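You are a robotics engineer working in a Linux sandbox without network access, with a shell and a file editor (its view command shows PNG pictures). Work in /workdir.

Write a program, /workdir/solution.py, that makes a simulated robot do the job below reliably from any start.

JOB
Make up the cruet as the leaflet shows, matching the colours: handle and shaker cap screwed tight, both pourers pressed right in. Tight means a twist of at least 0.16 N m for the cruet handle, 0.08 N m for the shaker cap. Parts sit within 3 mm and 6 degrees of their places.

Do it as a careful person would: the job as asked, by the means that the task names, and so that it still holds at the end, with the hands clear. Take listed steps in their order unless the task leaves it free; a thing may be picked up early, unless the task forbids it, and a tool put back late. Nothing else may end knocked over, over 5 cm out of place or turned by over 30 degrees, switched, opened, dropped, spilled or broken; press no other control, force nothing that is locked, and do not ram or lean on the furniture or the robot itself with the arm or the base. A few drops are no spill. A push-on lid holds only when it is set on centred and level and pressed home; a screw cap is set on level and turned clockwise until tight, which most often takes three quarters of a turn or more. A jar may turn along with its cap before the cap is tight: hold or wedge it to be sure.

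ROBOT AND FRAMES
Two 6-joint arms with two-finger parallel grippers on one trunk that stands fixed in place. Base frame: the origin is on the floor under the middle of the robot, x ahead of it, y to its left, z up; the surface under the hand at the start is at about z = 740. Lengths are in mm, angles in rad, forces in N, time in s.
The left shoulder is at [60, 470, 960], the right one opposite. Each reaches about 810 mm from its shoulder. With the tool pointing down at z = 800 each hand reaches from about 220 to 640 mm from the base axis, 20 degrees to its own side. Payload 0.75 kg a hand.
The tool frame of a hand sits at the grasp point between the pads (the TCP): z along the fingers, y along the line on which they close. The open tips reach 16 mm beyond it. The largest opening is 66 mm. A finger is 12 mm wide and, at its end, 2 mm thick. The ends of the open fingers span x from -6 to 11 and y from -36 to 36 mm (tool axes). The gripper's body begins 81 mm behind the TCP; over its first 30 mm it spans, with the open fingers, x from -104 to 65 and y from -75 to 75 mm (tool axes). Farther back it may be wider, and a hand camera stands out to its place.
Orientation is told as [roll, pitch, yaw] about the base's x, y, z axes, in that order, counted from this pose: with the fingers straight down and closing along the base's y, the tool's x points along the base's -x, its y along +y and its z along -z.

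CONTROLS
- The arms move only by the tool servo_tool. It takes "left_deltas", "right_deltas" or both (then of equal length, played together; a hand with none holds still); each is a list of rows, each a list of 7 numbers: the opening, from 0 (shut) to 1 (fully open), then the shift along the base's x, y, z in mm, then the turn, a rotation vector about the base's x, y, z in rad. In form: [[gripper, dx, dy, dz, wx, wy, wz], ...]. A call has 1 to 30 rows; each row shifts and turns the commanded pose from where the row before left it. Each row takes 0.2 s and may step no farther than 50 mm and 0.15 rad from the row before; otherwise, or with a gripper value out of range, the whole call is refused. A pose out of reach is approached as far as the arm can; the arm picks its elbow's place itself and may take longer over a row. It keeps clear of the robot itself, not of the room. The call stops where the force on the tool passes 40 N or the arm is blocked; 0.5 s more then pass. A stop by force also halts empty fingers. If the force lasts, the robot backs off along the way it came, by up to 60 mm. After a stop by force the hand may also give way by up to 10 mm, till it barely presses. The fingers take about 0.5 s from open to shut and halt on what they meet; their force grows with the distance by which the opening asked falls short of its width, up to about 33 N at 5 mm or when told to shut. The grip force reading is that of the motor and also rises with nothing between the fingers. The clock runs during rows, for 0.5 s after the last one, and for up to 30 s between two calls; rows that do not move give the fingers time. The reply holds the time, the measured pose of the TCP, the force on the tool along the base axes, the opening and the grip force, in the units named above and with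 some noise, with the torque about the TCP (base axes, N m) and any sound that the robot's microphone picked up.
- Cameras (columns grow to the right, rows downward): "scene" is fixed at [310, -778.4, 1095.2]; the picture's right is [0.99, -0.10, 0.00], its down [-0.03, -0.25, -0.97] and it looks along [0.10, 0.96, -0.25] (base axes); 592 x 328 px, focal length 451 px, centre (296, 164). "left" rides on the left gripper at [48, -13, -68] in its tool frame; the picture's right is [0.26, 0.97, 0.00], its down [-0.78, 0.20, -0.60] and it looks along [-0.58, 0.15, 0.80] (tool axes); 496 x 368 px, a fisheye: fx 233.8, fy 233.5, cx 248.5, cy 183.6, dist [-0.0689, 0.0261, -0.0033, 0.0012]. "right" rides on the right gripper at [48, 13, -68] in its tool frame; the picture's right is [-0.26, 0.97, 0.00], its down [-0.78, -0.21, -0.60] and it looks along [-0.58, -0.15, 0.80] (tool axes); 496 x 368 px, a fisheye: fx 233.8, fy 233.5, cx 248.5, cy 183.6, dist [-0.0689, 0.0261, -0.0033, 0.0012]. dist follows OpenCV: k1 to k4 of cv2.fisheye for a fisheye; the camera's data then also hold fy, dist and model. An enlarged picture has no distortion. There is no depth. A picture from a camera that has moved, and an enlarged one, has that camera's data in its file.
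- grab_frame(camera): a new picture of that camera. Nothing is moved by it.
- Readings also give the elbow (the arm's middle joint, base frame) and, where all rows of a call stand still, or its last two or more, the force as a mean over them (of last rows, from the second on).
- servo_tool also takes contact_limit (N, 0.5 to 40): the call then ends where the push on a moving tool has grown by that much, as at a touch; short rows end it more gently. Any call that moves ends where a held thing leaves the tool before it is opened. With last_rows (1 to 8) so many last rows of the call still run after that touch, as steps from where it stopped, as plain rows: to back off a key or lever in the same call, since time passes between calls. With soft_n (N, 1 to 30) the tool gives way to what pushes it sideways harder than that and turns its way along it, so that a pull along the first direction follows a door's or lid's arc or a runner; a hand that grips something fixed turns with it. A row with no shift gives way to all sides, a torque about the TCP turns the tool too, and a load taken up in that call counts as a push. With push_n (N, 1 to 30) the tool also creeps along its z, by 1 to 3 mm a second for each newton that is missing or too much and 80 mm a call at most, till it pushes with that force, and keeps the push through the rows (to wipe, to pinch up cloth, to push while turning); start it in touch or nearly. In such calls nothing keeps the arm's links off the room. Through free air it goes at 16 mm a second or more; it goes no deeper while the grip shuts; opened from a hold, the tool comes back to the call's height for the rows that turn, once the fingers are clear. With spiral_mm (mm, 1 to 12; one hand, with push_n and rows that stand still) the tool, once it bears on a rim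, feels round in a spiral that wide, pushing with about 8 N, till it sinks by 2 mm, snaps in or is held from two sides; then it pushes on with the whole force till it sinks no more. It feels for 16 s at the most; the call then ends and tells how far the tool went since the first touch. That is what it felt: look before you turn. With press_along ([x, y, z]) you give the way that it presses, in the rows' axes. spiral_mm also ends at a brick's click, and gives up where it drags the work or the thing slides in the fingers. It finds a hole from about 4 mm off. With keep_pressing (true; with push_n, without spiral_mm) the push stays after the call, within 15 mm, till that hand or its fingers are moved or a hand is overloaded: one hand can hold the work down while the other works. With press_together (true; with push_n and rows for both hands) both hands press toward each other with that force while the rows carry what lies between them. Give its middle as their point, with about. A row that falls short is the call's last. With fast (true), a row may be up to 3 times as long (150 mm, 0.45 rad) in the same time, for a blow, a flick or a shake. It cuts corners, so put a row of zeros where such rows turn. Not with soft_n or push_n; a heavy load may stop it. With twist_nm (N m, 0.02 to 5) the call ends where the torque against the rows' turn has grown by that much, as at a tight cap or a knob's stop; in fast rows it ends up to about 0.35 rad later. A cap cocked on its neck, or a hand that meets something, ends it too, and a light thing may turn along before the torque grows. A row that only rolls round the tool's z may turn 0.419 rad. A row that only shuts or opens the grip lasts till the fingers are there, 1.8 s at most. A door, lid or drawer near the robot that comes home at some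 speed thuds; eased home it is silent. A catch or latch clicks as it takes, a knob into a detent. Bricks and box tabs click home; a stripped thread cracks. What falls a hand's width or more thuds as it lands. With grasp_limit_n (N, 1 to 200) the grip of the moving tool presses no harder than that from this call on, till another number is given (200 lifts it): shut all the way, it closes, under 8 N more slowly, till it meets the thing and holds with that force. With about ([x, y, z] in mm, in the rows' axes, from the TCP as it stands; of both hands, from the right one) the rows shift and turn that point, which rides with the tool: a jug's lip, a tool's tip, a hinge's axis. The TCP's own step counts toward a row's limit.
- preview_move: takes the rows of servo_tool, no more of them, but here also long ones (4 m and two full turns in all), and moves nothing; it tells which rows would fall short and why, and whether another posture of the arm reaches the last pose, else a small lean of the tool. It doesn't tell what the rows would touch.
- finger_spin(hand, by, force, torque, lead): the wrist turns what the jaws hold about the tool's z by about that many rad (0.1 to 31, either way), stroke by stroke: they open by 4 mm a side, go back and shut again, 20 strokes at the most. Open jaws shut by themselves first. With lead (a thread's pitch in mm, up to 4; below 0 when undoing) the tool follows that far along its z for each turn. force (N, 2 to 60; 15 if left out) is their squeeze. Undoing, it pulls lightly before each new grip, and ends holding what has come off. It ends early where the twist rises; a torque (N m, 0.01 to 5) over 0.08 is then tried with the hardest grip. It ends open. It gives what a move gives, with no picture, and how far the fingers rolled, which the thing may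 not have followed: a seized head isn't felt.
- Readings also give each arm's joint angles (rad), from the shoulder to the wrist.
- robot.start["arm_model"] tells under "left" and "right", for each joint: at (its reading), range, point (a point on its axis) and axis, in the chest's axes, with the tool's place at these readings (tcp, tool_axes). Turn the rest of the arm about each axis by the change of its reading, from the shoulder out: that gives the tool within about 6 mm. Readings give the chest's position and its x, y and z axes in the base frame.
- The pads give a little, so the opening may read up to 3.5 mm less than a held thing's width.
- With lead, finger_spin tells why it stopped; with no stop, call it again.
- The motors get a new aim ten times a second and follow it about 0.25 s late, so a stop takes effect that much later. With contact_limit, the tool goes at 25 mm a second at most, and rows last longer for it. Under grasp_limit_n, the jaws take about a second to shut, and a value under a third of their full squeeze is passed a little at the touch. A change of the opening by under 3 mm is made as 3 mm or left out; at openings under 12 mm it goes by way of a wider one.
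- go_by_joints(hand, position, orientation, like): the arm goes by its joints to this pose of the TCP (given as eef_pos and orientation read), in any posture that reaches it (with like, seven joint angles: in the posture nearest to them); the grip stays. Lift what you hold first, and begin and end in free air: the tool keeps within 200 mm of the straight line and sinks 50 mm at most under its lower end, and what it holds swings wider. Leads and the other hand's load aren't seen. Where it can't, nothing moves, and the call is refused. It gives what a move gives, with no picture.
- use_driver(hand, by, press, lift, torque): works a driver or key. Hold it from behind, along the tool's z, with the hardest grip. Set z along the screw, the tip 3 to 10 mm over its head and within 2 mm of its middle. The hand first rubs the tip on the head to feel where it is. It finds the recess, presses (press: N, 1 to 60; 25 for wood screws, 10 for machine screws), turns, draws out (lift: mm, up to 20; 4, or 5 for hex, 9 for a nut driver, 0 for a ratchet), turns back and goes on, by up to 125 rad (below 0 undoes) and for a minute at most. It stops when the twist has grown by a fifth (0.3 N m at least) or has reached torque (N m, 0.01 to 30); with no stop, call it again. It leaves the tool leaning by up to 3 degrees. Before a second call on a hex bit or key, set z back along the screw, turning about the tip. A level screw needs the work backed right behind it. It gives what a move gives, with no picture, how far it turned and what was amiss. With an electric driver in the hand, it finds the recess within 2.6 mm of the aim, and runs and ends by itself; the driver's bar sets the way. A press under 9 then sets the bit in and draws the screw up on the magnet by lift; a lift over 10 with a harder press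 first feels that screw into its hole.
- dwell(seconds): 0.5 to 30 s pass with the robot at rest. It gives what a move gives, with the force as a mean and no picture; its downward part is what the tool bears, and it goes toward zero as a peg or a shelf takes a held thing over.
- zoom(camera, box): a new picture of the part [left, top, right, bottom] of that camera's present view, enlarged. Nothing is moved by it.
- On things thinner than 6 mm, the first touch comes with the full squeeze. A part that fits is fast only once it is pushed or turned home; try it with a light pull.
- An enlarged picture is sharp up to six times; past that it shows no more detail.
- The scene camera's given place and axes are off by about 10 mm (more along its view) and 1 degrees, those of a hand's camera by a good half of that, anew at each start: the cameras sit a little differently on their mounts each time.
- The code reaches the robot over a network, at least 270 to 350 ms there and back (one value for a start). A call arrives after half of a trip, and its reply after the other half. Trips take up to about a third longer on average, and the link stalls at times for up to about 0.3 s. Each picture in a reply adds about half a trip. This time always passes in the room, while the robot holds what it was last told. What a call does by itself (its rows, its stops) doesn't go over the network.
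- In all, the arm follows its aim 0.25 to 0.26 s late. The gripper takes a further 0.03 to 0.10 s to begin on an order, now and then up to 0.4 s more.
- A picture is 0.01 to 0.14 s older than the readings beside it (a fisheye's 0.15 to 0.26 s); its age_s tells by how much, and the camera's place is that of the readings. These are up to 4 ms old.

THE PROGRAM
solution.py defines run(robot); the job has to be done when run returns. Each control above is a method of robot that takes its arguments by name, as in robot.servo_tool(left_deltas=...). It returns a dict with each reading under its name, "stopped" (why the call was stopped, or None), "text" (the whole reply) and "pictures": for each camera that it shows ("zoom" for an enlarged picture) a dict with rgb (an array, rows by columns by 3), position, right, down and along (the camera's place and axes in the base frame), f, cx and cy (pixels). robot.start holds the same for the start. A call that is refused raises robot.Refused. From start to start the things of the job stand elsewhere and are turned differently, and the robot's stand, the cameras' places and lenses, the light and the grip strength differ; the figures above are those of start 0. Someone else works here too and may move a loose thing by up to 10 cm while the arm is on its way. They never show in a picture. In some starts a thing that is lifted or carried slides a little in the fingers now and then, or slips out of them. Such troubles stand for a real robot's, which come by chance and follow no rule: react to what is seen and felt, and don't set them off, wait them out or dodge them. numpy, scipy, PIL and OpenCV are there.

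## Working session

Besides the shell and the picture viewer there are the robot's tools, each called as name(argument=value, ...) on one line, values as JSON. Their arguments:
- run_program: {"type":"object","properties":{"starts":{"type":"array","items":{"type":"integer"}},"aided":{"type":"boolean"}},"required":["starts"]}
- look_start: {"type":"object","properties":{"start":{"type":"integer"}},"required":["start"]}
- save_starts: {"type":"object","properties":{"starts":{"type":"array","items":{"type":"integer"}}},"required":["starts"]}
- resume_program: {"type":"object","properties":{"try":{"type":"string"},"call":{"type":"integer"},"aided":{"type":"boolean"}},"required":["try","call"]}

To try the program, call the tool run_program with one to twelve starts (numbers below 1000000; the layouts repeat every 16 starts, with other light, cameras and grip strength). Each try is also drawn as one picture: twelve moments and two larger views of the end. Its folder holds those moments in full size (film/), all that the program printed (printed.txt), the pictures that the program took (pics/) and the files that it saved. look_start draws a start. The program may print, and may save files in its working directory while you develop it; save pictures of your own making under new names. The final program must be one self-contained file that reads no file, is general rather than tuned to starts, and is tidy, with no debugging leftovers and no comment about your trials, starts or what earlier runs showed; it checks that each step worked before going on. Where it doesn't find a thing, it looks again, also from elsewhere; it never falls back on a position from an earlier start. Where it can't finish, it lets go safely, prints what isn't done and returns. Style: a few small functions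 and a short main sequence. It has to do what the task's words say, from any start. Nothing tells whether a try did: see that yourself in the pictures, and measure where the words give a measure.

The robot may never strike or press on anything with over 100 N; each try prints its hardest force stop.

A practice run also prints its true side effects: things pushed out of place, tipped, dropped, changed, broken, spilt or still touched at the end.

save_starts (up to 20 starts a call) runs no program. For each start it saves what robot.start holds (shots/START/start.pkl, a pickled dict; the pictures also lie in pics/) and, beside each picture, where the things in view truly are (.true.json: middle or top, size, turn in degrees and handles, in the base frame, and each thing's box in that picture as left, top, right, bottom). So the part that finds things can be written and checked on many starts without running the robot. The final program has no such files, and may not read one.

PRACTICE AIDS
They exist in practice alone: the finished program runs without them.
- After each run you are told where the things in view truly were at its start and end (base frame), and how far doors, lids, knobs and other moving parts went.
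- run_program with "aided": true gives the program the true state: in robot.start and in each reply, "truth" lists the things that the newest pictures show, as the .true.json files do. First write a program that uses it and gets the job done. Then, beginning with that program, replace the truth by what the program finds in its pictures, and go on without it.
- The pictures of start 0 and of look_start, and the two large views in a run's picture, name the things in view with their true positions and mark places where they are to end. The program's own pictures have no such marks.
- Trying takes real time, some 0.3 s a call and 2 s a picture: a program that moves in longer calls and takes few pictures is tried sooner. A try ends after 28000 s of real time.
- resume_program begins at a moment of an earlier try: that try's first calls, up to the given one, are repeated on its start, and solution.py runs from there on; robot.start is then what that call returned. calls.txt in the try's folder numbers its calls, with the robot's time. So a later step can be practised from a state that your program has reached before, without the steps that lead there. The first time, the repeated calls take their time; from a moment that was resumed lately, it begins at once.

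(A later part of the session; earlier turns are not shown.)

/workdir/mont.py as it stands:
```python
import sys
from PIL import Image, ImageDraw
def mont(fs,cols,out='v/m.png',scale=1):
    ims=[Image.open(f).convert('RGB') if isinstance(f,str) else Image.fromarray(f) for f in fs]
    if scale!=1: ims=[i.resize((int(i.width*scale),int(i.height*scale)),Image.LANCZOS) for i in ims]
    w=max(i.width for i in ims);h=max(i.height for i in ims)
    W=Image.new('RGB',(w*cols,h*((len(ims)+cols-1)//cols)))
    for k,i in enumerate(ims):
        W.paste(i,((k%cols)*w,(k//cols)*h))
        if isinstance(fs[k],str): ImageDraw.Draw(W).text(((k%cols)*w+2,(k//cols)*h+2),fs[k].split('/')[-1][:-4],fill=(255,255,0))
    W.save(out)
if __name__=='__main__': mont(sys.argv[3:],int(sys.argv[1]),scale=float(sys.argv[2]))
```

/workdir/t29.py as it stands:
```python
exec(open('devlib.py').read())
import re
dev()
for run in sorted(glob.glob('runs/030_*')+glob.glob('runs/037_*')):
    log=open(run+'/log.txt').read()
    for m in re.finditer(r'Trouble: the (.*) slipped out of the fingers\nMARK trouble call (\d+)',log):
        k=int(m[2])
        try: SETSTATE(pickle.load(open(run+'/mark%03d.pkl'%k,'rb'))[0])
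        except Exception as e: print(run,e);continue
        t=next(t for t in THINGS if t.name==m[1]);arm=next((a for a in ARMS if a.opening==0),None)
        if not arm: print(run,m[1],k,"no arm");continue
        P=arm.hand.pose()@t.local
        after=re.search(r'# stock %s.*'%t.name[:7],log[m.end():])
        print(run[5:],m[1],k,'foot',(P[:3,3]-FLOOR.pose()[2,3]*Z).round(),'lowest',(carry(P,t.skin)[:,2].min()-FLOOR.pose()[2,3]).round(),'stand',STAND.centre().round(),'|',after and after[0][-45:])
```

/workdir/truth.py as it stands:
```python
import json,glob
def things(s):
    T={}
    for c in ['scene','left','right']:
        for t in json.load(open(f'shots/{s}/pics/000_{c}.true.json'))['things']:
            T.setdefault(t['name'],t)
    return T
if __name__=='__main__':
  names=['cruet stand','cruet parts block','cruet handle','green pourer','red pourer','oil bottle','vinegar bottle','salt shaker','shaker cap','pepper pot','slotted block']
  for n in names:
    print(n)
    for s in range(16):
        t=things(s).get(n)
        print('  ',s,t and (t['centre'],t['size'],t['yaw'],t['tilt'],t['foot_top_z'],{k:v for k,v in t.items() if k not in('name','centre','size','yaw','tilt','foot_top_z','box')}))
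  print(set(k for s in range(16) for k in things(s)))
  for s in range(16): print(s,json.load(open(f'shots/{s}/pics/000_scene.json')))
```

```bash
cd /workdir; cat dev_tail.py; cat final.py; cat build.py; cat m1.py; cat src/d_vision.py
```

```text
# ================= development only
import pickle, os, time
np.set_printoptions(linewidth=200, suppress=True)
DEV = dict(calls=0, pic=0, truth={}, t=0)
NAMES = {'stand': 'cruet stand', 'parts block': 'cruet parts block', 'handle': 'cruet handle'}
say = print
def print(*a): say(*a, file=open('log.txt', 'a'))
def DEBUG(*a): print(*a)
def TRUE(*names):
    if not DEV["truth"]: return ""
    ARMS[0].robot.grab_frame(camera='scene'); T = DEV['truth']
    return ' '.join('%s %s y%d t%d' % (n[:5], np.int32(T[n]['centre']), T[n]['yaw'], T[n]['tilt']) for n in names)
class Spy:
    def __init__(s, r): s.r, s.start, s.Refused = r, r.start, r.Refused
    def __getattr__(s, name):
        def f(**k):
            DEV['calls'] += 1
            out = getattr(s.r, name)(**k)
            DEV['t'] = out.get('t', DEV['t']); DEV['last'] = out
            for t in out.get('truth') or []: DEV['truth'][t['name']] = t
            for line in out['text'].split('\n'):
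                if any(w in line.lower() for w in ('sound', 'heard', 'microph', 'click', 'thud', 'crack')): print('  !!', DEV['calls'], line[:200])
            if out.get('stopped'): print('  STOP', DEV['calls'], out['stopped'])
            return out
        return f
def REPORT(what, *things):
    T = DEV['truth']
    if not T or not STAND.parent: return
    off = STAND.centre() - T['cruet stand']['centre']
    for t in things or known(STAND):
        d = T.get(NAMES.get(t.name, t.name))
        mid = carry(t.pose(), 31 * Z[None])[0] if 'pourer' in t.name else t.centre()
        if d: print('  #', what, t.name[:7], 'err', (mid - off - d['centre']).round(1), 'tilt', np.degrees(np.arccos(t.pose()[2, 2].clip(-1, 1))).round(1), d['tilt'], 'true', *np.int32(d['centre']), 'yaw', int(d['yaw']))
NOTES = []
def TRACE(*a): open('trace.txt', 'a').write(' '.join(map(str, (DEV['calls'],) + a)) + '\n')
def NOTE(t, scale, found): NOTES.append('%s%s %s' % (t.name[:7].replace(' ', ''), '' if scale == 1 else '*%d' % scale, '/'.join('-' if q is None else '%.2f' % q for q in found)))
def SHOW(pics, things):
    print('  look', DEV['calls'], ' '.join(NOTES)); NOTES.clear()
    for k, pic in enumerate(pics):
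        im = cv2.resize((255 * (pic.shot['rgb'] / 255) ** .7).astype(np.uint8), None, fx=2, fy=2, interpolation=cv2.INTER_CUBIC)
        for t in things:
            u, n, f = pic.outline(t)
            if len(u):
                g, s = pic.edges(u, n, 1.5)
                for a, b, c in zip(u, g, s): cv2.circle(im, tuple((a * 2).astype(int)), 1, (255, 255, 0) if abs(b) < .8 and c > .4 else (255, 0, 255), -1)
        cv2.imwrite('look%03d_%d.jpg' % (DEV['calls'], k), im[..., ::-1])
def objects(): return [BELIEF, FLOOR, ROOM, *THINGS] + [g for t in THINGS for g in t.grips] + [o for a in ARMS for o in (a, a.hand, a.camera, a.fingers)]
def STATE(room=True):
    O = objects()
    return [{k: (('ref', O.index(v)) if any(v is o for o in O) else None if isinstance(v, Grip) else v) for k, v in o.__dict__.items() if k not in ('robot', 'reply', 'pieces', 'bulk', 'rests', 'skin', 'grips', 'tools', 'width', 'waist', 'pinch', 'hub', 'tilts', 'fine') and not (k == 'opening' and isinstance(o, Grip)) and (room or k != 'clutter')} for o in O]
def SETSTATE(state):
    O = objects()
    for o, d in zip(O, state):
        o.__dict__.update({k: (O[v[1]] if isinstance(v, tuple) and v[:1] == ('ref',) else v) for k, v in d.items()})
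    for a in ARMS: a.fingers.pieces = fingers(a.gap)
def MARK(name):
    pickle.dump((STATE(), DEV['calls'], DEV['truth'], [t.name for t in MOUNTED]), open('mark%03d.pkl' % DEV['calls'], 'wb'))
    print('MARK', name, 'call', DEV['calls'], 't', DEV['t'])
def SNAP(pics, things):
    pickle.dump((STATE(False), [(ARMS.index(p.arm), p.q, p.shot) for p in pics], [THINGS.index(t) for t in things], DEV['truth']), open('snap%03d.pkl' % DEV['calls'], 'wb'))
def RESTORE(path):
    state, DEV['calls'], DEV['truth'], *done = pickle.load(open(path, 'rb')); SETSTATE(state)
    MOUNTED.update(t for t in THINGS if done and t.name in done[0])
    for a in ARMS: a.read()
def START(robot, path=None):
    robot = Spy(robot)
    if path and 'left' not in robot.start.get('pictures', {}) or path and 'right' not in robot.start['pictures']:
        robot.start = dict(robot.start, pictures=pickle.load(open('/workdir/shots/0/start.pkl', 'rb'))['pictures'])
    ARMS[:] = [Arm(robot, 'left', 1), Arm(robot, 'right', -1)]
    if path: RESTORE(path)
    return robot
def ALERT(trouble):
    say('!', DEV['calls'], trouble); MARK('trouble')
def GUARD(f):
    import traceback
    t0 = time.time()
    try: f()
    except Exception as e:
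        print(traceback.format_exc()); say('FAILED', DEV['calls'], repr(e), traceback.extract_tb(e.__traceback__)[-1][1:3])
    say('real', int(time.time() - t0), 'cpu', int(time.process_time()))
import glob,re
s=''.join(open(f).read() for f in sorted(glob.glob('/workdir/src/[a-z]_*.py')))
s=re.sub(r'(?m)^ *(DEBUG|TRACE|NOTE|REPORT|SHOW|SNAP|MARK|ALERT)\(.*\n','',s)
open('/workdir/solution.py','w').write(s);compile(s,'s','exec');print(len(s.split('\n')),'lines')
import glob,sys
s=''.join(open(f).read() for f in sorted(glob.glob('/workdir/src/[a-y]_*.py')))
s+=open('/workdir/dev_tail.py').read()+open(sys.argv[1]).read()
open('/workdir/solution.py','w').write(s);compile(s,'s','exec')
def main():
    assemble()
    retire()
    say('left:', [t.name for t in still_to_do()], 'calls', DEV['calls'])
def run(robot):
    START(robot)
    GUARD(main)

# ---------------------------------------------------------------- pictures

# log(red / green), log(blue / green) and log(brightness) against the table's: mean, then spread
COLOURS = {"wood": [(0.3, -0.32, -0.35), (0.1, 0.12, 0.4)],
           "pine": [(0.27, -0.35, 0), (0.08, 0.1, 0.25)],
           "green": [(-0.2, -0.5, -0.5), (0.17, 0.2, 0.5)],
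           "red": [(0.65, -0.08, -0.6), (0.22, 0.15, 0.5)],
           "black": [(0.05, -0.03, -0.9), (0.17, 0.15, 0.3)],
           "white": [(0.05, -0.05, 0.1), (0.1, 0.1, 0.4)],
           "steel": [(0.05, -0.05, 0), (0.1, 0.1, 0.6)]}
CELL = 2.0
PLAN = np.stack(np.meshgrid(np.arange(160, 720, CELL), np.arange(-400, 440, CELL), 0), -1)[:, :, 0]


def grain(image):
    """Each pixel's edge as a vector: its length tells how clear, its angle is twice the normal's."""
    dv, du = np.gradient(image, axis=(0, 1))
    uu, uv, vv = [cv2.GaussianBlur((a * b).sum(2), (0, 0), 0.8) for a, b in ((du, du), (du, dv), (dv, dv))]
    return np.dstack([uu - vv, 2 * uv]) / (uu + vv + 0.02 ** 2)[..., None]


def doubled(normals):
    return np.stack([normals[:, 0] ** 2 - normals[:, 1] ** 2, 2 * normals[:, 0] * normals[:, 1]], -1)


def sample(image, pixels):
    p = np.float32(pixels - 0.5).reshape(-1, pixels.shape[-2], 2)
    found = cv2.remap(image, p[..., 0], p[..., 1], cv2.INTER_LINEAR, borderMode=cv2.BORDER_REPLICATE)
    return found.reshape(pixels.shape[:-1] + image.shape[2:])


def camera_pose(shot):
    axes = np.transpose([shot["right"], shot["down"], shot["along"]])
    return pose(Rotation.from_matrix(axes).as_rotvec(), shot["position"])


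class Picture:
    """A picture from an arm's camera, against which things are fitted."""

    def __init__(self, arm, shot):
        self.arm, self.shot, self.q, self.fingers = arm, shot, arm.hand.q, arm.fingers.pieces
        self.T, self.screens = arm.camera.pose(), [arm.fingers, arm.other().balls()]
        rgb = shot["rgb"].astype(np.float32)
        height, width = rgb.shape[:2]
        lit = cv2.circle(np.zeros((height, width), np.uint8), (width // 2, height // 2), width // 2 - 8, 1, -1)
        self.free = np.pad(lit[3:-3, 3:-3], 3) * (1 - self.cover(arm.hand.pose(), self.fingers))

        root = np.sqrt(rgb / 255 + 0.02)
        grey = root.mean(2, keepdims=True)
        self.tint = cv2.GaussianBlur(grey + 2.5 * (root - grey), (0, 0), 0.7)
        self.grain = grain(self.tint)

        log = np.log(cv2.GaussianBlur(rgb, (0, 0), 0.8) + 10)
        tone = np.dstack([log[..., 0] - log[..., 1], log[..., 2] - log[..., 1], log.mean(2)])
        floor = self.project(PLAN[20:-20:8, 20:-20:8] + TABLE * Z)
        floor = sample(tone, floor)[sample(self.free, floor) > 0.5]
        self.tone = tone - np.median(floor if len(floor) > 20 else tone[self.free > 0], 0)
        self.colours = {}

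    def recall(self):
        """Sets the arm's readings back to those of this picture."""
        self.arm.hand.read(self.q)
        self.arm.fingers.pieces, self.T = self.fingers, self.arm.camera.pose()

    def project(self, points):
        p = (points - self.T[:3, 3]) @ self.T[:3, :3]
        r = np.hypot(p[..., 0], p[..., 1]) + 1e-9
        angle, c = np.minimum(np.arctan2(r, p[..., 2]), 1.6), self.shot
        scale = angle * np.polyval([*c["dist"][::-1], 1], angle ** 2) / r
        return p[..., :2] * scale[..., None] * [c["f"], c["fy"]] + [c["cx"], c["cy"]]

    def cover(self, T, pieces):
        """The pixels that pieces at the pose T take up."""
        mask = np.zeros(self.shot["rgb"].shape[:2], np.uint8)
        for piece in pieces:
            corners = piece.corners[::1 + len(piece.corners) // 60]
            pixels = self.project(carry(T, np.vstack([piece.corners, *(corners[:, None] + corners) / 2])))
            cv2.fillConvexPoly(mask, cv2.convexHull(np.int32(pixels)), 1)
        return np.float32(cv2.dilate(mask, np.ones((5, 5))))

    def colour(self, name):
        if name not in self.colours:
            mean, spread = np.float32(COLOURS[name])
            self.colours[name] = np.exp(-0.5 * (((self.tone - mean) / spread) ** 2).sum(2))
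        return self.colours[name]

    def flow(self, points):
        """The points' pixels, and how these move with a twist of the thing."""
        pixels = self.project(points)
        slope = np.stack([self.project(points + 0.01 * axis) - pixels for axis in (X, Y, Z)], -1) / 0.01
        return pixels, np.concatenate([slope, np.cross(points[:, None], slope)], -1)

    def in_sight(self, thing, points, screens):
        if thing is self.arm.fingers:
            return np.ones(len(points), bool)
        pixels = self.project(points)
        seen = norm(pixels - [self.shot["cx"], self.shot["cy"]], axis=1) < self.free.shape[1] / 2 - 10
        seen &= (pixels[:, 1] > 4) & (pixels[:, 1] < len(self.free) - 4)
        for screen in self.screens + screens:
            if seen.any():
                seen[seen] = ~screen.hides(self.T[:3, 3], points[seen])
        return seen

    def outline(self, thing):
        """The thing's visible edge points, but for those seen end-on: their pixels, normals and flow."""
        T = thing.pose()
        eye = (inv(T) @ self.T[:, 3])[:3]
        points, along = map(np.vstack, zip(*[piece.outline(eye) for piece in thing.pieces]))
        points, along = carry(T, points), along @ T[:3, :3].T
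        rays = points - self.T[:3, 3]
        seen = self.in_sight(thing, points, known()) & (norm(np.cross(rays, along), axis=1) > 0.3 * norm(rays, axis=1))
        pixels, flow = self.flow(points[seen])
        normals = np.einsum("kij,kj->ki", flow[..., :3], along[seen])[:, ::-1] * [1, -1]
        return pixels, normals / (norm(normals, axis=1)[:, None] + 1e-9), flow

    def edges(self, pixels, normals, reach):
        """How far along each normal the nearest strong edge lies, and how strong it is."""
        steps = np.arange(-reach - 1, reach + 1.01, 0.5)
        lines = pixels[:, None] + normals[:, None] * steps[:, None]
        tint = sum(sample(self.tint, lines + k * normals[:, None, ::-1] * [1, -1]) for k in (-1.5, 0, 1.5)) / 3
        slope = norm(tint[:, 2:] - tint[:, :-2], axis=2)
        before, here, after, steps = slope[:, :-2], slope[:, 1:-1], slope[:, 2:], steps[2:-2]
        merit = np.sqrt(here) * (here >= after) * (here > before) * np.exp(-(steps / reach) ** 2)
        best = np.arange(len(merit)), merit.argmax(1)
        fine = 0.25 * (before - after)[best] / np.minimum((before - 2 * here + after)[best], -1e-6)
        return steps[best[1]] + np.clip(fine, -0.5, 0.5), np.clip(here[best] / 0.05, 0, 1) * (merit[best] > 0)

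    def spots(self, thing):
        """Visible points on the thing's faces, by colour: pixels and flow."""
        T, found = thing.pose(), []
        for piece in thing.pieces:
            points = carry(T, piece.spots)
            points = points[((self.T[:3, 3] - points) * (piece.spot_normals @ T[:3, :3].T)).sum(1) >= 0]
            points = points[self.in_sight(thing, points, known(thing))]
            if len(points):
                found.append((self.colour(piece.colour), *self.flow(points)))
        return found

    def align(self, thing, pixels, normals, flow):
        """Brings the thing within a pixel or two of its best match among the poses that the belief allows."""
        H = thing.sway() - self.arm.camera.sway()
        sizes, ways = np.linalg.eigh(H @ BELIEF.cov @ H.T)
        sizes = np.sqrt(np.abs(sizes) + 1e-12)
        spots = self.spots(thing)
        few = slice(None, None, 1 + len(pixels) // 150)
        best, spread = np.zeros(6), 1.3 * np.eye(6)
        for _ in range(5):
            wander = np.sqrt((np.einsum("ki,kij->kj", normals, flow @ (ways * sizes) @ spread) ** 2).sum(1).mean())
            if wander < 0.8:
                break
            tries = best + np.vstack([np.zeros(6), RANDOM.normal(size=(1500, 6))]) @ spread.T
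            moves = tries @ (ways * sizes).T
            found = sample(cv2.GaussianBlur(self.grain, (0, 0), 0.5 + wander / 8),
                           pixels[few] + np.tensordot(moves, flow[few], (1, 2)))
            score = (found * doubled(normals[few])).sum(2).mean(1)
            for image, at, spot_flow in spots:
                score += 0.5 * sample(image, at + np.tensordot(moves, spot_flow, (1, 2))).mean(1) / len(spots)
            tries = tries[np.argsort(0.004 * (tries ** 2).sum(1) - score)[:25]]
            best, spread = tries[0], np.linalg.cholesky(np.cov(tries.T) + 1e-9 * np.eye(6))
        BELIEF.x = BELIEF.x + BELIEF.cov @ H.T @ ways @ (best / sizes)

    def fit(self, thing, enough=0.4):
        """Fits the thing's outline; a good fit is taken into the belief.

        Returns the share of the outline that lies on edges, or None where too little of it is in view."""
        before, self.T = BELIEF.x.copy(), self.arm.camera.pose()
        pixels, normals, flow = self.outline(thing)
        if len(pixels) < 25:
            return None
        self.align(thing, pixels, normals, flow)
        for reach in (3, 2, 1.5):
            self.T = self.arm.camera.pose()
            pixels, normals, flow = self.outline(thing)
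            if len(pixels) < 25:
                BELIEF.x = before
                return None
            A, H = np.einsum("ki,kij->kj", normals, flow), thing.sway() - self.arm.camera.sway()
            gaps, strength = self.edges(pixels, normals, reach)
            S = H @ BELIEF.cov @ H.T + self.bias(thing, A, flow, strength)
            miss, wanted = gaps, gaps + A @ H @ (BELIEF.x - before)
            for _ in range(6):
                weight = strength / (1 + (miss / (0.4 * reach)) ** 2) ** 2 * 4 / max(1, len(A) / 50)
                information = A.T @ (A * weight[:, None])
                damping = inv(np.eye(6) + information @ S)
                pull = damping @ A.T @ (weight * wanted)
                miss = wanted - A @ S @ pull
            BELIEF.x = before + BELIEF.cov @ H.T @ pull
        along_edge = (sample(self.grain, pixels + normals * gaps[:, None]) * doubled(normals)).sum(1) > 0.2
        quality = np.mean(np.sqrt(strength) * (np.abs(miss) < 0.8) * along_edge)
        if thing.parent in THINGS and off_seat(thing)[1] < -4:
            quality = 0.0
        if quality < enough:
            BELIEF.x = before
        else:
            cov = BELIEF.cov - BELIEF.cov @ H.T @ damping @ information @ H @ BELIEF.cov
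            BELIEF.cov = (cov + cov.T) / 2
        self.T = self.arm.camera.pose()
        return quality

    def bias(self, thing, A, flow, strength):
        """The covariance of a fit's error, as a twist: neighbouring edge points share the errors of lens and model."""
        variance = 0.3 ** 2 + 0.25 ** 2 * (flow[..., :3] ** 2).sum((1, 2)) / 2
        trust = strength / variance * 10 / max(len(A), 50)
        back = inv(twists(shift(thing.centre())))
        return inv(A.T @ (A * trust[:, None]) + back.T @ np.diag(loose(4, 4, 0.1, 0.1) ** -2.0) @ back)


# ---------------------------------------------------------------- finding things

def top_view(pictures, height, colours):
    """The pictures laid onto the level plane at that height and averaged: grain and colours."""
    total, count = 0, 0
    for picture in pictures:
        picture.recall()
        points = PLAN + height * Z
        pixels = picture.project(points)
        weight = sample(picture.free, pixels) * (300 / norm(points - picture.T[:3, 3], axis=2)).clip(0, 1) ** 3
        maps = np.dstack([grain(sample(picture.tint, pixels))] + [sample(picture.colour(c), pixels) for c in colours])
        total, count = total + maps * weight[..., None], count + weight
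    return np.float32(total / (count + 0.15)[..., None])


def template(thing, height, colours):
    """The thing's edges and colours near that height, seen from above: points and a weight for each map."""
    T, points, weights = thing.pose(), [], []
    eye = T[:3, 3] + 5000 * Z
    for piece in thing.pieces:
        rim, along = piece.outline(carry(inv(T), eye[None])[0])
        points += [rim, piece.spots]
        weights += [np.pad(-doubled(along @ T[:2, :3].T), ((0, 0), (0, len(colours)))),
                    np.tile(np.r_[0, 0, [c == piece.colour for c in colours]], (len(piece.spots), 1))]
    points, weights = carry(T, np.vstack(points)), np.vstack(weights)
    use = (np.abs(points[:, 2] - height) < 14) & ~(thing.hides(eye, points) & weights[:, :2].any(1))
    points, weights = points[use], weights[use]
    return points, weights / np.r_[[weights[:, :2].any(1).sum()] * 2, weights[:, 2:].sum(0)].clip(1)


def guesses(thing, pictures, rest, height, step):
    """The free places where a thing that rests like this matches the top view best: (score, pose)."""
    colours = sorted({piece.colour for piece in thing.pieces} - {"steel", "white"})
    rest, height = FLOOR.pose() @ rest, FLOOR.pose()[2, 3] + height
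    thing.put(FLOOR, rest, loose(0))
    maps, (points, weights) = top_view(pictures, height, colours), template(thing, height, colours)
    middle = points.mean(0) * [1, 1, 0]
    half = int(norm(points[:, :2] - middle[:2], axis=1).max() / CELL) + 2
    headings, scores = np.radians(np.arange(0, 360, step)), []
    for heading in headings:
        cells = np.round(carry(about(Z, heading), points - middle) / CELL).astype(int) + half
        kernel = np.zeros((2 * half + 1, 2 * half + 1, maps.shape[2]), np.float32)
        spun = np.c_[weights[:, :2] @ about(Z, 2 * heading)[:2, :2].T, weights[:, 2:]]
        np.add.at(kernel, (cells[:, 1], cells[:, 0]), spun)
        match = [cv2.filter2D(maps[..., k], -1, kernel[..., k], borderType=cv2.BORDER_CONSTANT)
                 for k in range(maps.shape[2])]
        scores.append((match[0] + match[1] + 0.1).clip(0)
                      * np.prod([(m + 0.02).clip(0) ** len(colours) ** -0.5 for m in match[2:]], 0))
    best, which = np.max(scores, 0), np.argmax(scores, 0)
    peaks = np.argwhere((best == cv2.dilate(best, np.ones((11, 11)))) & (best > 0.3 * best.max()))
    found = [(best[i, j], shift(PLAN[i, j]) @ about(Z, headings[which[i, j]]) @ shift(-middle) @ rest)
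             for i, j in peaks[np.argsort(-best[tuple(peaks.T)])[:25]]]
    return [(score, T) for score, T in found if possible(thing, T)]


def possible(thing, T):
    """Whether the thing could rest there: inside nothing else, and raised only in the block."""
    if T[2, 2] > 0.9 and T[2, 3] > FLOOR.pose()[2, 3] + 2:
        return BLOCK.parent and BLOCK.distance(T[None, :3, 3])[0] < 0
    points = carry(T, np.vstack([piece.spots for piece in thing.pieces]))
    return all((other.distance(points) < -2).mean() < 0.1 for other in known(thing))


def agreement(thing, pictures):
    """Fits the thing to the pictures; returns how well it fits."""
    qualities = []
    for picture in sorted(pictures, key=lambda picture: norm(picture.T[:3, 3] - thing.centre())):
        picture.recall()
        qualities.append(picture.fit(thing))
    qualities = [quality for quality in qualities if quality is not None]
    return sum(qualities) / (len(qualities) + 0.15)


def find(thing, pictures):
    """Searches for the thing on its seat and all over the table; tells whether it was found."""
    def attempt(parent, T, spread, doubt=0.0):
        thing.put(parent, T, spread)
        trials.append((agreement(thing, pictures) - doubt, BELIEF.x, BELIEF.cov, parent, thing.local))
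        BELIEF.x, BELIEF.cov = x.copy(), cov.copy()

    def best():
        return max(trials, key=lambda trial: trial[0])

    x, cov = BELIEF.x.copy(), BELIEF.cov.copy()
    trials = [(0.36, x, cov, None, thing.local)]
    if thing in SEATS and SEATS[thing][0].parent:
        attempt(SEATS[thing][0], shift(SEATS[thing][3] / 2 * Z) @ seat(thing), loose(1, 2.5, 0.01), doubt=0.12)
    for rest in thing.rests:
        found = guesses(thing, pictures, *rest)[:4] if best()[0] < 0.55 else []
        for score, T in found:
            if score > 0.4 * found[0][0] and best()[0] < 0.62:
                slack = 0.01 if T[2, 2] > 0.9 else 0.03
                attempt(FLOOR, T, loose(5 if known(thing) else 20, 20 * slack, slack, 3 / thing.size))
    DEBUG('find', thing.name, [round(float(t[0]), 2) for t in trials[1:]])
    _, BELIEF.x, BELIEF.cov, thing.parent, thing.local = best()
    return thing.parent is not None
```

```bash
cd /workdir; grep -v "^  route" runs/045_start106/log.txt | grep -n "" | sed -n '/pick salt/,+25p' | cut -c1-200 | head -60; sed -i "s#glob.glob('runs/030_\*')+glob.glob('runs/037_\*')#sum([glob.glob('runs/%s*'%a) for a in sys.argv[1:]],[])#" t29.py; python3 t29.py 039 045
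```

```text
340: pick salt shaker left 36 tilt -20.0
341:  look 732 saltsh 0.66
342:  look 734 saltsh 0.63 saltsh*3 0.62 saltsh*8 0.64
343:  # at salt sh err [ 0.8  0.  -0. ] tilt 0.1 0 true 456 214 767 yaw 79
344:  gap 34.2 30.1 [-2.2  1.7  2.1]
345:  off centre -1.0
346:  look 744 saltsh 0.20 saltsh*3 0.45 saltsh*8 0.44
347:  # lifted salt sh err [1.9 1.1 1.6] tilt 2.7 1 true 453 216 769 yaw 74
348:  spin 1.0
349:  !! 745 heard: crash
350:  STOP 745 stopped in row 6 (left hand): the held thing left the tool; the commanded pose is now the measured one
351:Trouble: the salt shaker slipped out of the fingers
352:MARK trouble call 745 t 1459.3
353:  still stand 0.7
354:  still parts block 0.9
355:  still oil bottle 0.71
356:  still vinegar bottle 0.64
357:  still shaker cap 0.81
358:  still pepper pot 0.64
359:  still handle 0.67
360:  still green pourer 0.66
361:  still red pourer 0.64
362:find salt shaker [0.04, 0.26, 0.25, 0.18, 0.26, 0.28, 0.27, 0.26, 0.34]
363:  # stock parts b err [ 1.2 -0.2  0.3] tilt 0.5 0 true 593 121 751 yaw -79
364:  # stock oil bot err [0.1 1.3 1.2] tilt 0.3 0 true 423 106 807 yaw 124
365:  # stock vinegar err [ 0.4 -0.5  0.8] tilt 0.2 0 true 452 -5 807 yaw 111
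430: pick salt shaker right 36 tilt -110.0
431:  look 869 saltsh 0.11 saltsh*3 0.07 saltsh*8 0.07
432:Trouble: the salt shaker isn't where it was
433:MARK trouble call 869 t 1786.4
434:  still stand 0.7
435:  still parts block 0.89
436:  still oil bottle 0.71
437:  still vinegar bottle 0.67
438:  still salt shaker 0.32
439:  still salt shaker 0.31
440:  still shaker cap 0.82
441:  still pepper pot 0.68
442:  still handle 0.67
443:  still green pourer 0.65
444:  still red pourer 0.65
445:find salt shaker [-0.01, 0.27, 0.24, 0.18, 0.26, 0.29, 0.26, 0.27, 0.32]
446:  # stock parts b err [ 1.5 -0.1  0.2] tilt 0.5 0 true 593 121 751 yaw -79
447:  # stock oil bot err [-0.   1.6  1.4] tilt 0.4 0 true 423 106 807 yaw 124
448:  # stock vinegar err [ 0.7 -0.5  0.7] tilt 0.4 0 true 452 -5 807 yaw 111
449:  # stock shaker  err [-0.7  4.4  0.1] tilt 0.7 0 true 358 221 747 yaw 57
450:  # stock pepper  err [ 1.3 -0.  -0.7] tilt 0.4 0 true 485 64 783 yaw -60
451:  # stock handle err [ 0.2 -0.1  0.7] tilt 0.5 0 true 438 51 839 yaw 62
452:  # stock green p err [0.2 1.4 0.9] tilt 0.9 0 true 423 106 876 yaw -127
453:  # stock red pou err [ 0.5 -0.3  0.6] tilt 0.6 0 true 452 -5 876 yaw -110
454:  still stand 0.68
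455:  still parts block 0.9
661: pick salt shaker right 36 tilt -35.0
662:  look 1227 saltsh 0.17 saltsh*3 0.17 saltsh*8 0.16
663:Trouble: the salt shaker isn't where it was
664:MARK trouble call 1227 t 2728.8
665:  still stand 0.7
666:  still parts block 0.89
667:  still oil bottle 0.69
668:  still vinegar bottle 0.67
045_start106 oil bottle 388 foot [319.  87.  27.] lowest 27.0 stand [436.  50. 754.] | 0.8 -0.1] tilt 0.2 0 true 320 93 793 yaw -157
045_start106 salt shaker 745 foot [443. 247.  52.] lowest 52.0 stand [435.  50. 754.] |  tilt 91.6 100 true -8443 3276 -60004 yaw -98
```

View /workdir/runs/045_start106/film.png

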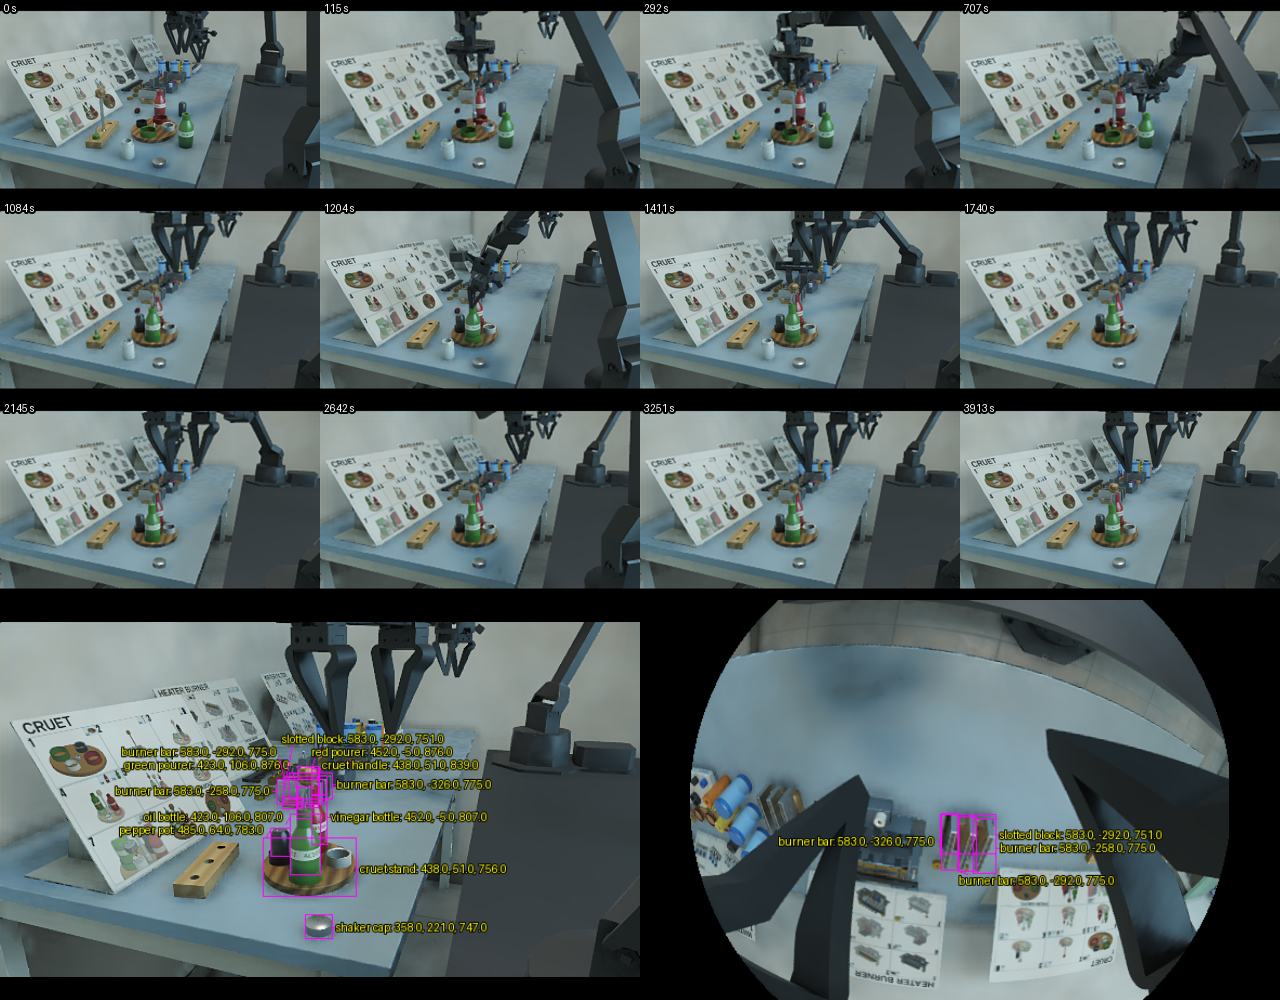

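```bash
cd /workdir; grep -n "" runs/045_start106/calls.txt | sed -n '738,750p' | cut -c1-400; ls runs/045_start106 | grep -v "^look\|^snap\|^mark"; ls runs/045_start106/look7[34]*; grep -h "# lifted" runs/045_start*/log.txt | grep -v "pou\|p err\|handle" | awk '{print}' | cut -c1-110 | head -70
```

```text
738:738 1441.8 s servo_tool
739:739 1442.9 s servo_tool
740:740 1444.0 s servo_tool
741:741 1445.2 s servo_tool
742:742 1446.6 s servo_tool
743:743 1448.1 s servo_tool
744:744 1448.5 s grab_frame
745:745 1459.3 s servo_tool
746:746 1460.9 s servo_tool
747:747 1462.5 s servo_tool
748:748 1464.3 s servo_tool
749:749 1469.1 s servo_tool
750:750 1470.7 s servo_tool
calls.txt
film
film.png
log.txt
pics
printed.txt
solution.py
trace.txt
runs/045_start106/look732_0.jpg
runs/045_start106/look734_0.jpg
runs/045_start106/look744_0.jpg
  # lifted pepper  err [ 1.8 -0.1  0.7] tilt 0.9 0 true 394 -193 794 yaw -67
  # lifted oil bot err [0.1 0.  0.1] tilt 0.9 1 true 486 222 814 yaw -73
  # lifted vinegar err [ 0.4 -1.8  2.3] tilt 1.5 0 true 481 -195 814 yaw -173
  # lifted salt sh err [0.  0.6 1. ] tilt 0.8 0 true 313 85 790 yaw -75
  # lifted shaker  err [-0.   0.  -0.2] tilt 0.5 0 true 334 186 774 yaw 107
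  # lifted pepper  err [ 1.3 -0.7 -0.4] tilt 1.1 0 true 293 -74 789 yaw -142
  # lifted oil bot err [-1.1  1.5  1.4] tilt 0.5 0 true 489 249 813 yaw -107
  # lifted vinegar err [ 1.1 -1.   1.3] tilt 0.5 1 true 498 -158 814 yaw -104
  # lifted salt sh err [-1.  -0.3  0.8] tilt 0.2 0 true 395 249 791 yaw 116
  # lifted shaker  err [-0.4  0.1 -0.5] tilt 1.3 1 true 284 97 772 yaw 94
  # lifted pepper  err [-0.   0.8  0.6] tilt 0.6 0 true 299 -169 796 yaw 139
  # lifted oil bot err [-1.1  1.   0.1] tilt 0.6 0 true 410 211 816 yaw 51
  # lifted vinegar err [ 0.  -0.   1.3] tilt 0.8 1 true 462 -124 813 yaw -129
  # lifted salt sh err [-0.7 -0.3  0.7] tilt 0.5 0 true 333 227 791 yaw 91
  # lifted shaker  err [-0.8 -0.4  1.3] tilt 0.1 0 true 263 192 771 yaw 91
  # lifted pepper  err [-0.8  0.5 -0.6] tilt 0.3 0 true 314 -74 793 yaw -156
  # lifted oil bot err [2.9 0.1 1.1] tilt 0.8 1 true 571 223 814 yaw 94
  # lifted vinegar err [-1.3 -2.5 -0.3] tilt 0.8 1 true 508 -161 813 yaw 31
  # lifted salt sh err [0.2 0.9 0.1] tilt 0.1 1 true 318 48 786 yaw -122
  # lifted shaker  err [ 2.1  1.3 -0. ] tilt 0.5 0 true 344 164 772 yaw 170
  # lifted pepper  err [-0.1 -2.1 -0.4] tilt 3.3 1 true 395 -151 789 yaw -10
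  # lifted oil bot err [0.2 0.1 1.5] tilt 0.6 0 true 319 95 816 yaw -157
  # lifted vinegar err [-0.5 -1.4  0.8] tilt 0.2 0 true 485 -129 816 yaw 38
  # lifted salt sh err [1.9 1.1 1.6] tilt 2.7 1 true 453 216 769 yaw 74
  # lifted pepper  err [-1.4 -0.5 -0.9] tilt 3.3 1 true 360 -68 789 yaw 76
  # lifted oil bot err [-0.8  0.7  1.1] tilt 0.0 0 true 437 236 814 yaw -161
  # lifted vinegar err [-1.1 -0.9  1. ] tilt 0.3 0 true 403 -214 817 yaw -38
  # lifted salt sh err [-1.8  0.1  1.1] tilt 0.6 0 true 248 169 792 yaw 5
  # lifted shaker  err [0.4 0.7 0.7] tilt 0.5 0 true 273 245 773 yaw 70
  # lifted pepper  err [-2.4 -0.8  0.9] tilt 1.0 1 true 331 -170 794 yaw 45
  # lifted oil bot err [ 2.4 -0.5  1. ] tilt 1.0 1 true 565 145 810 yaw -3
  # lifted vinegar err [-0.8 -2.3  0.5] tilt 1.1 1 true 414 -243 816 yaw 3
  # lifted salt sh err [0.9 0.7 1.3] tilt 0.3 0 true 470 128 788 yaw -90
  # lifted salt sh err [ 2.3  1.2 -0.1] tilt 0.4 0 true 320 128 788 yaw -88
  # lifted shaker  err [0.9 0.8 1.4] tilt 2.0 0 true 259 171 766 yaw 105
  # lifted pepper  err [-0.8  2.7 -0.2] tilt 2.9 0 true 325 -26 790 yaw -146
  # lifted oil bot err [ 2.7 -1.1 -0.2] tilt 0.6 1 true 578 308 812 yaw -3
  # lifted vinegar err [-1.   2.   2.3] tilt 0.5 1 true 349 -138 812 yaw 84
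  # lifted salt sh err [ 3.2 -1.3  0.3] tilt 0.7 0 true 406 320 788 yaw 35
  # lifted shaker  err [1.7 1.3 0.3] tilt 0.2 0 true 279 265 773 yaw 75
  # lifted pepper  err [ 0.8 -0.7  0.3] tilt 1.8 0 true 405 -182 793 yaw -30
  # lifted oil bot err [ 1.4  2.2 -0.9] tilt 0.3 1 true 587 191 814 yaw -90
  # lifted vinegar err [-0.  -1.3  0.4] tilt 0.8 1 true 522 -179 813 yaw -2
  # lifted salt sh err [0.6 1.  0.4] tilt 0.9 1 true 402 179 788 yaw 177
  # lifted shaker  err [-0.4  1.1 -0.3] tilt 0.6 0 true 290 93 771 yaw 103
  # lifted pepper  err [ 4.9 -2.5  0. ] tilt 0.9 0 true 473 -201 793 yaw -109
  # lifted oil bot err [-2.4  1.6  0.2] tilt 0.7 1 true 463 198 813 yaw 21
  # lifted vinegar err [ 2.8 -1.4  1.9] tilt 0.5 1 true 368 -207 816 yaw -141
  # lifted salt sh err [-3.3 -0.2  0.1] tilt 0.9 0 true 396 202 789 yaw -85
  # lifted shaker  err [-2.3 -0.9  0.1] tilt 0.5 0 true 341 141 772 yaw 75
  # lifted pepper  err [ 1.4 -0.2  0.4] tilt 0.6 0 true 382 -170 794 yaw 7
  # lifted oil bot err [0.4 2.6 0.4] tilt 0.5 1 true 458 195 813 yaw 83
  # lifted vinegar err [-0.3 -0.2  0.8] tilt 0.4 0 true 306 -189 818 yaw 68
  # lifted salt sh err [0.3 0.8 0.3] tilt 0.4 0 true 389 194 789 yaw -153
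  # lifted shaker  err [ 0.6  0.9 -0.1] tilt 0.4 0 true 249 175 772 yaw 80
  # lifted pepper  err [ 0.3 -0.8  0.6] tilt 0.9 0 true 482 -67 789 yaw 32
  # lifted oil bot err [-0.2  1.   0.2] tilt 0.7 1 true 406 200 815 yaw 103
  # lifted vinegar err [ 1.3 -0.8  1.2] tilt 0.2 1 true 499 -150 813 yaw 77
  # lifted salt sh err [-1.3  0.4  0.4] tilt 0.7 1 true 327 231 790 yaw 165
  # lifted shaker  err [-0.7  0.2 -0.6] tilt 0.2 0 true 259 160 772 yaw -176
```

View /workdir/runs/045_start106/look744_0.jpg

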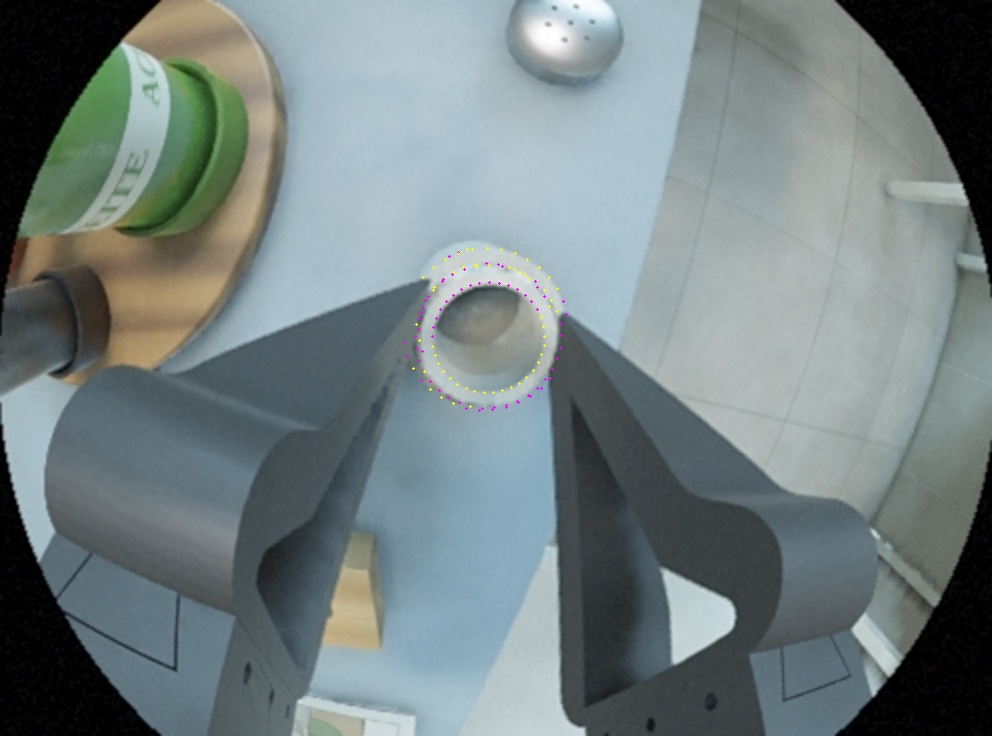

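```bash
cd /workdir; cat t36.py; cat devlib.py; cat runs/045_start106/printed.txt | head; python3 t36.py 045 2>&1 | tail -30
```

```text
exec(open('devlib.py').read())
dev()
import re
n=0
for run in sorted(sum([glob.glob('runs/%s*'%a) for a in sys.argv[1:]],[])):
    log=open(run+'/log.txt').read()
    for m in re.finditer(r'  look (\d+) .*\n  down .*\n  # down (.*)',log):
        try: state=pickle.load(open(run+'/snap%03d.pkl'%int(m[1]),'rb'))[0];SETSTATE(state)
        except Exception as e: continue
        for arm in ARMS:
            t=arm.held()
            if t:
                n+=1;g=t.grips[0];d=carry(inv(arm.hand.pose())@t.pose(),g.waist[None])[0]-g.pinch
                if norm(d)>3.5: say(run[5:],m[1],t.name,d.round(1))
    for m in re.finditer(r'STOP (\d+) stopped in row (\d+).*left the tool.*\n(.*)',log): say('   ',run[5:],m[1],'row',m[2],m[3][:60])
say(n)
import pickle,time,sys,glob,os
def DEBUG(*a): print(*a)
def TRACE(*a): pass
def fresh():
    for f in sorted(glob.glob('/workdir/src/[a-y]_*.py')): exec(compile(open(f).read(),f,'exec'),globals())
fresh()
np.set_printoptions(linewidth=200,suppress=True)
from mont import mont
NAMES={'stand':'cruet stand','parts block':'cruet parts block','handle':'cruet handle'}
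def true_centre(truth,t): return np.array(truth[NAMES.get(t.name,t.name)]['centre'])
def draw(pic,things=None,k=2):
    im=cv2.resize((255*(pic.shot['rgb']/255)**.7).astype(np.uint8),None,fx=k,fy=k,interpolation=cv2.INTER_CUBIC)
    for t in things or known():
        u,n,f=pic.outline(t)
        if len(u):
            g,s=pic.edges(u,n,1.5)
            for a,b,c in zip(u,g,s): cv2.circle(im,tuple((a*k).astype(int)),1 if k>1.6 else 0,(255,255,0) if abs(b)<.8 and c>.4 else (255,0,255),-1)
    return im
class Fake: pass
def load(run):
    fresh();L=pickle.load(open(f'/workdir/runs/{run}/log.pkl','rb'));r=Fake();r.start=L[0][1]
    ARMS[:]=[Arm(r,'left',1),Arm(r,'right',-1)];pics=[];truth={}
    for l in L[1:]:
        if l[0]=='go':
            for a in ARMS: a.reply=l[3];a.read()
        else:
            pics.append(Picture(ARMS[l[1]=='right'],l[2]['pictures'][l[1]]));truth.update({t['name']:t for t in l[2]['truth']})
    return pics,truth
from truth import things as true_things
def layout(s,rng=None):
    fresh();r=Fake();r.start=pickle.load(open(f'/workdir/shots/{s}/start.pkl','rb'))
    ARMS[:]=[Arm(r,'left',1),Arm(r,'right',-1)];T=true_things(s)
    for a in ARMS: a.hand.read(PARK*a.signs)
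    for t in THINGS:
        d=T[NAMES.get(t.name,t.name)];c=np.array(d['centre'],float);yaw=np.radians(d['yaw'])
        if d['tilt']==0: P=shift([c[0],c[1],d['foot_top_z'][0]])@about(Z,yaw)
        elif t is HANDLE: P=shift([c[0],c[1],740])@about(Z,np.radians(93 if s==4 else 86))@shift(-81*X)@t.rests[1][0]
        else: P=shift([c[0],c[1],740])@about(Z,yaw-np.pi/2)@shift(-31*X)@t.rests[1][0]
        t.put(FLOOR,P,loose(1))
    ROOM.rear=max(carry(t.pose(),t.skin)[:,0].max() for t in THINGS)+25
    y=np.vstack([carry(t.pose(),t.skin) for t in THINGS])[:,1];ROOM.span=(y.min(),y.max())
    return T
def dev():
    fresh();exec(open('/workdir/dev_tail.py').read(),globals());globals()['print']=say
    globals().update(DEBUG=lambda *a:None,TRACE=lambda *a:None,SNAP=lambda *a:None)
    r=Fake();r.start=pickle.load(open('/workdir/shots/0/start.pkl','rb'));ARMS[:]=[Arm(r,'left',1),Arm(r,'right',-1)]
def snap(path):
    state,shots,things,DEV['truth']=pickle.load(open(path,'rb'));SETSTATE(state)
    return [Picture(ARMS[k],shot) for k,q,shot in shots],[THINGS[k] for k in things]
! 218 out of reach
! 388 the oil bottle slipped out of the fingers
! 745 the salt shaker slipped out of the fingers
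! 835 can't find the salt shaker
! 869 the salt shaker isn't where it was
! 960 can't find the salt shaker
! 1047 can't find the salt shaker
! 1137 can't find the salt shaker
! 1227 the salt shaker isn't where it was
! 1318 can't find the salt shaker
045_start100 394 pepper pot [ 1.5 -0.5 -4.6]
045_start100 439 oil bottle [0.7 0.4 4.6]
045_start100 484 vinegar bottle [-0.5 -0.3 -3.6]
045_start100 654 red pourer [ 1.8 -0.6 -3.4]
045_start100 675 red pourer [ 1.8 -0.5 -3.3]
045_start100 773 salt shaker [-0.3  0.1  4.2]
045_start102 342 oil bottle [ 0.2  0.  -4.2]
045_start103 584 red pourer [ 0.1 -0.1 -3.8]
045_start104 70 handle [ 1.6  0.4 -3.6]
045_start104 445 oil bottle [ 1.7  0.  -3.8]
045_start104 830 shaker cap [ 1.7 -0.3  6.2]
045_start106 366 pepper pot [10.2  0.1  8.1]
045_start106 647 red pourer [ 1.6  0.  -4.9]
045_start106 666 red pourer [ 1.5  0.  -5. ]
045_start106 677 red pourer [ 1.1  0.1 -4.4]
    045_start106 388 row 3 Trouble: the oil bottle slipped out of the fingers
    045_start106 745 row 6 Trouble: the salt shaker slipped out of the fingers
045_start108 641 red pourer [ 0.9 -0.1 -3.7]
045_start108 658 red pourer [ 1.   0.2 -3.8]
045_start108 697 red pourer [ 0.9  0.  -3.7]
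045_start96 71 handle [ 1.8  0.3 -3.1]
045_start96 529 green pourer [ 1.7 -0.3 -4.3]
045_start98 529 red pourer [ 0.2 -0.3 -3.7]
045_start99 447 green pourer [ 1.9 -0.1 -3.1]
117
```

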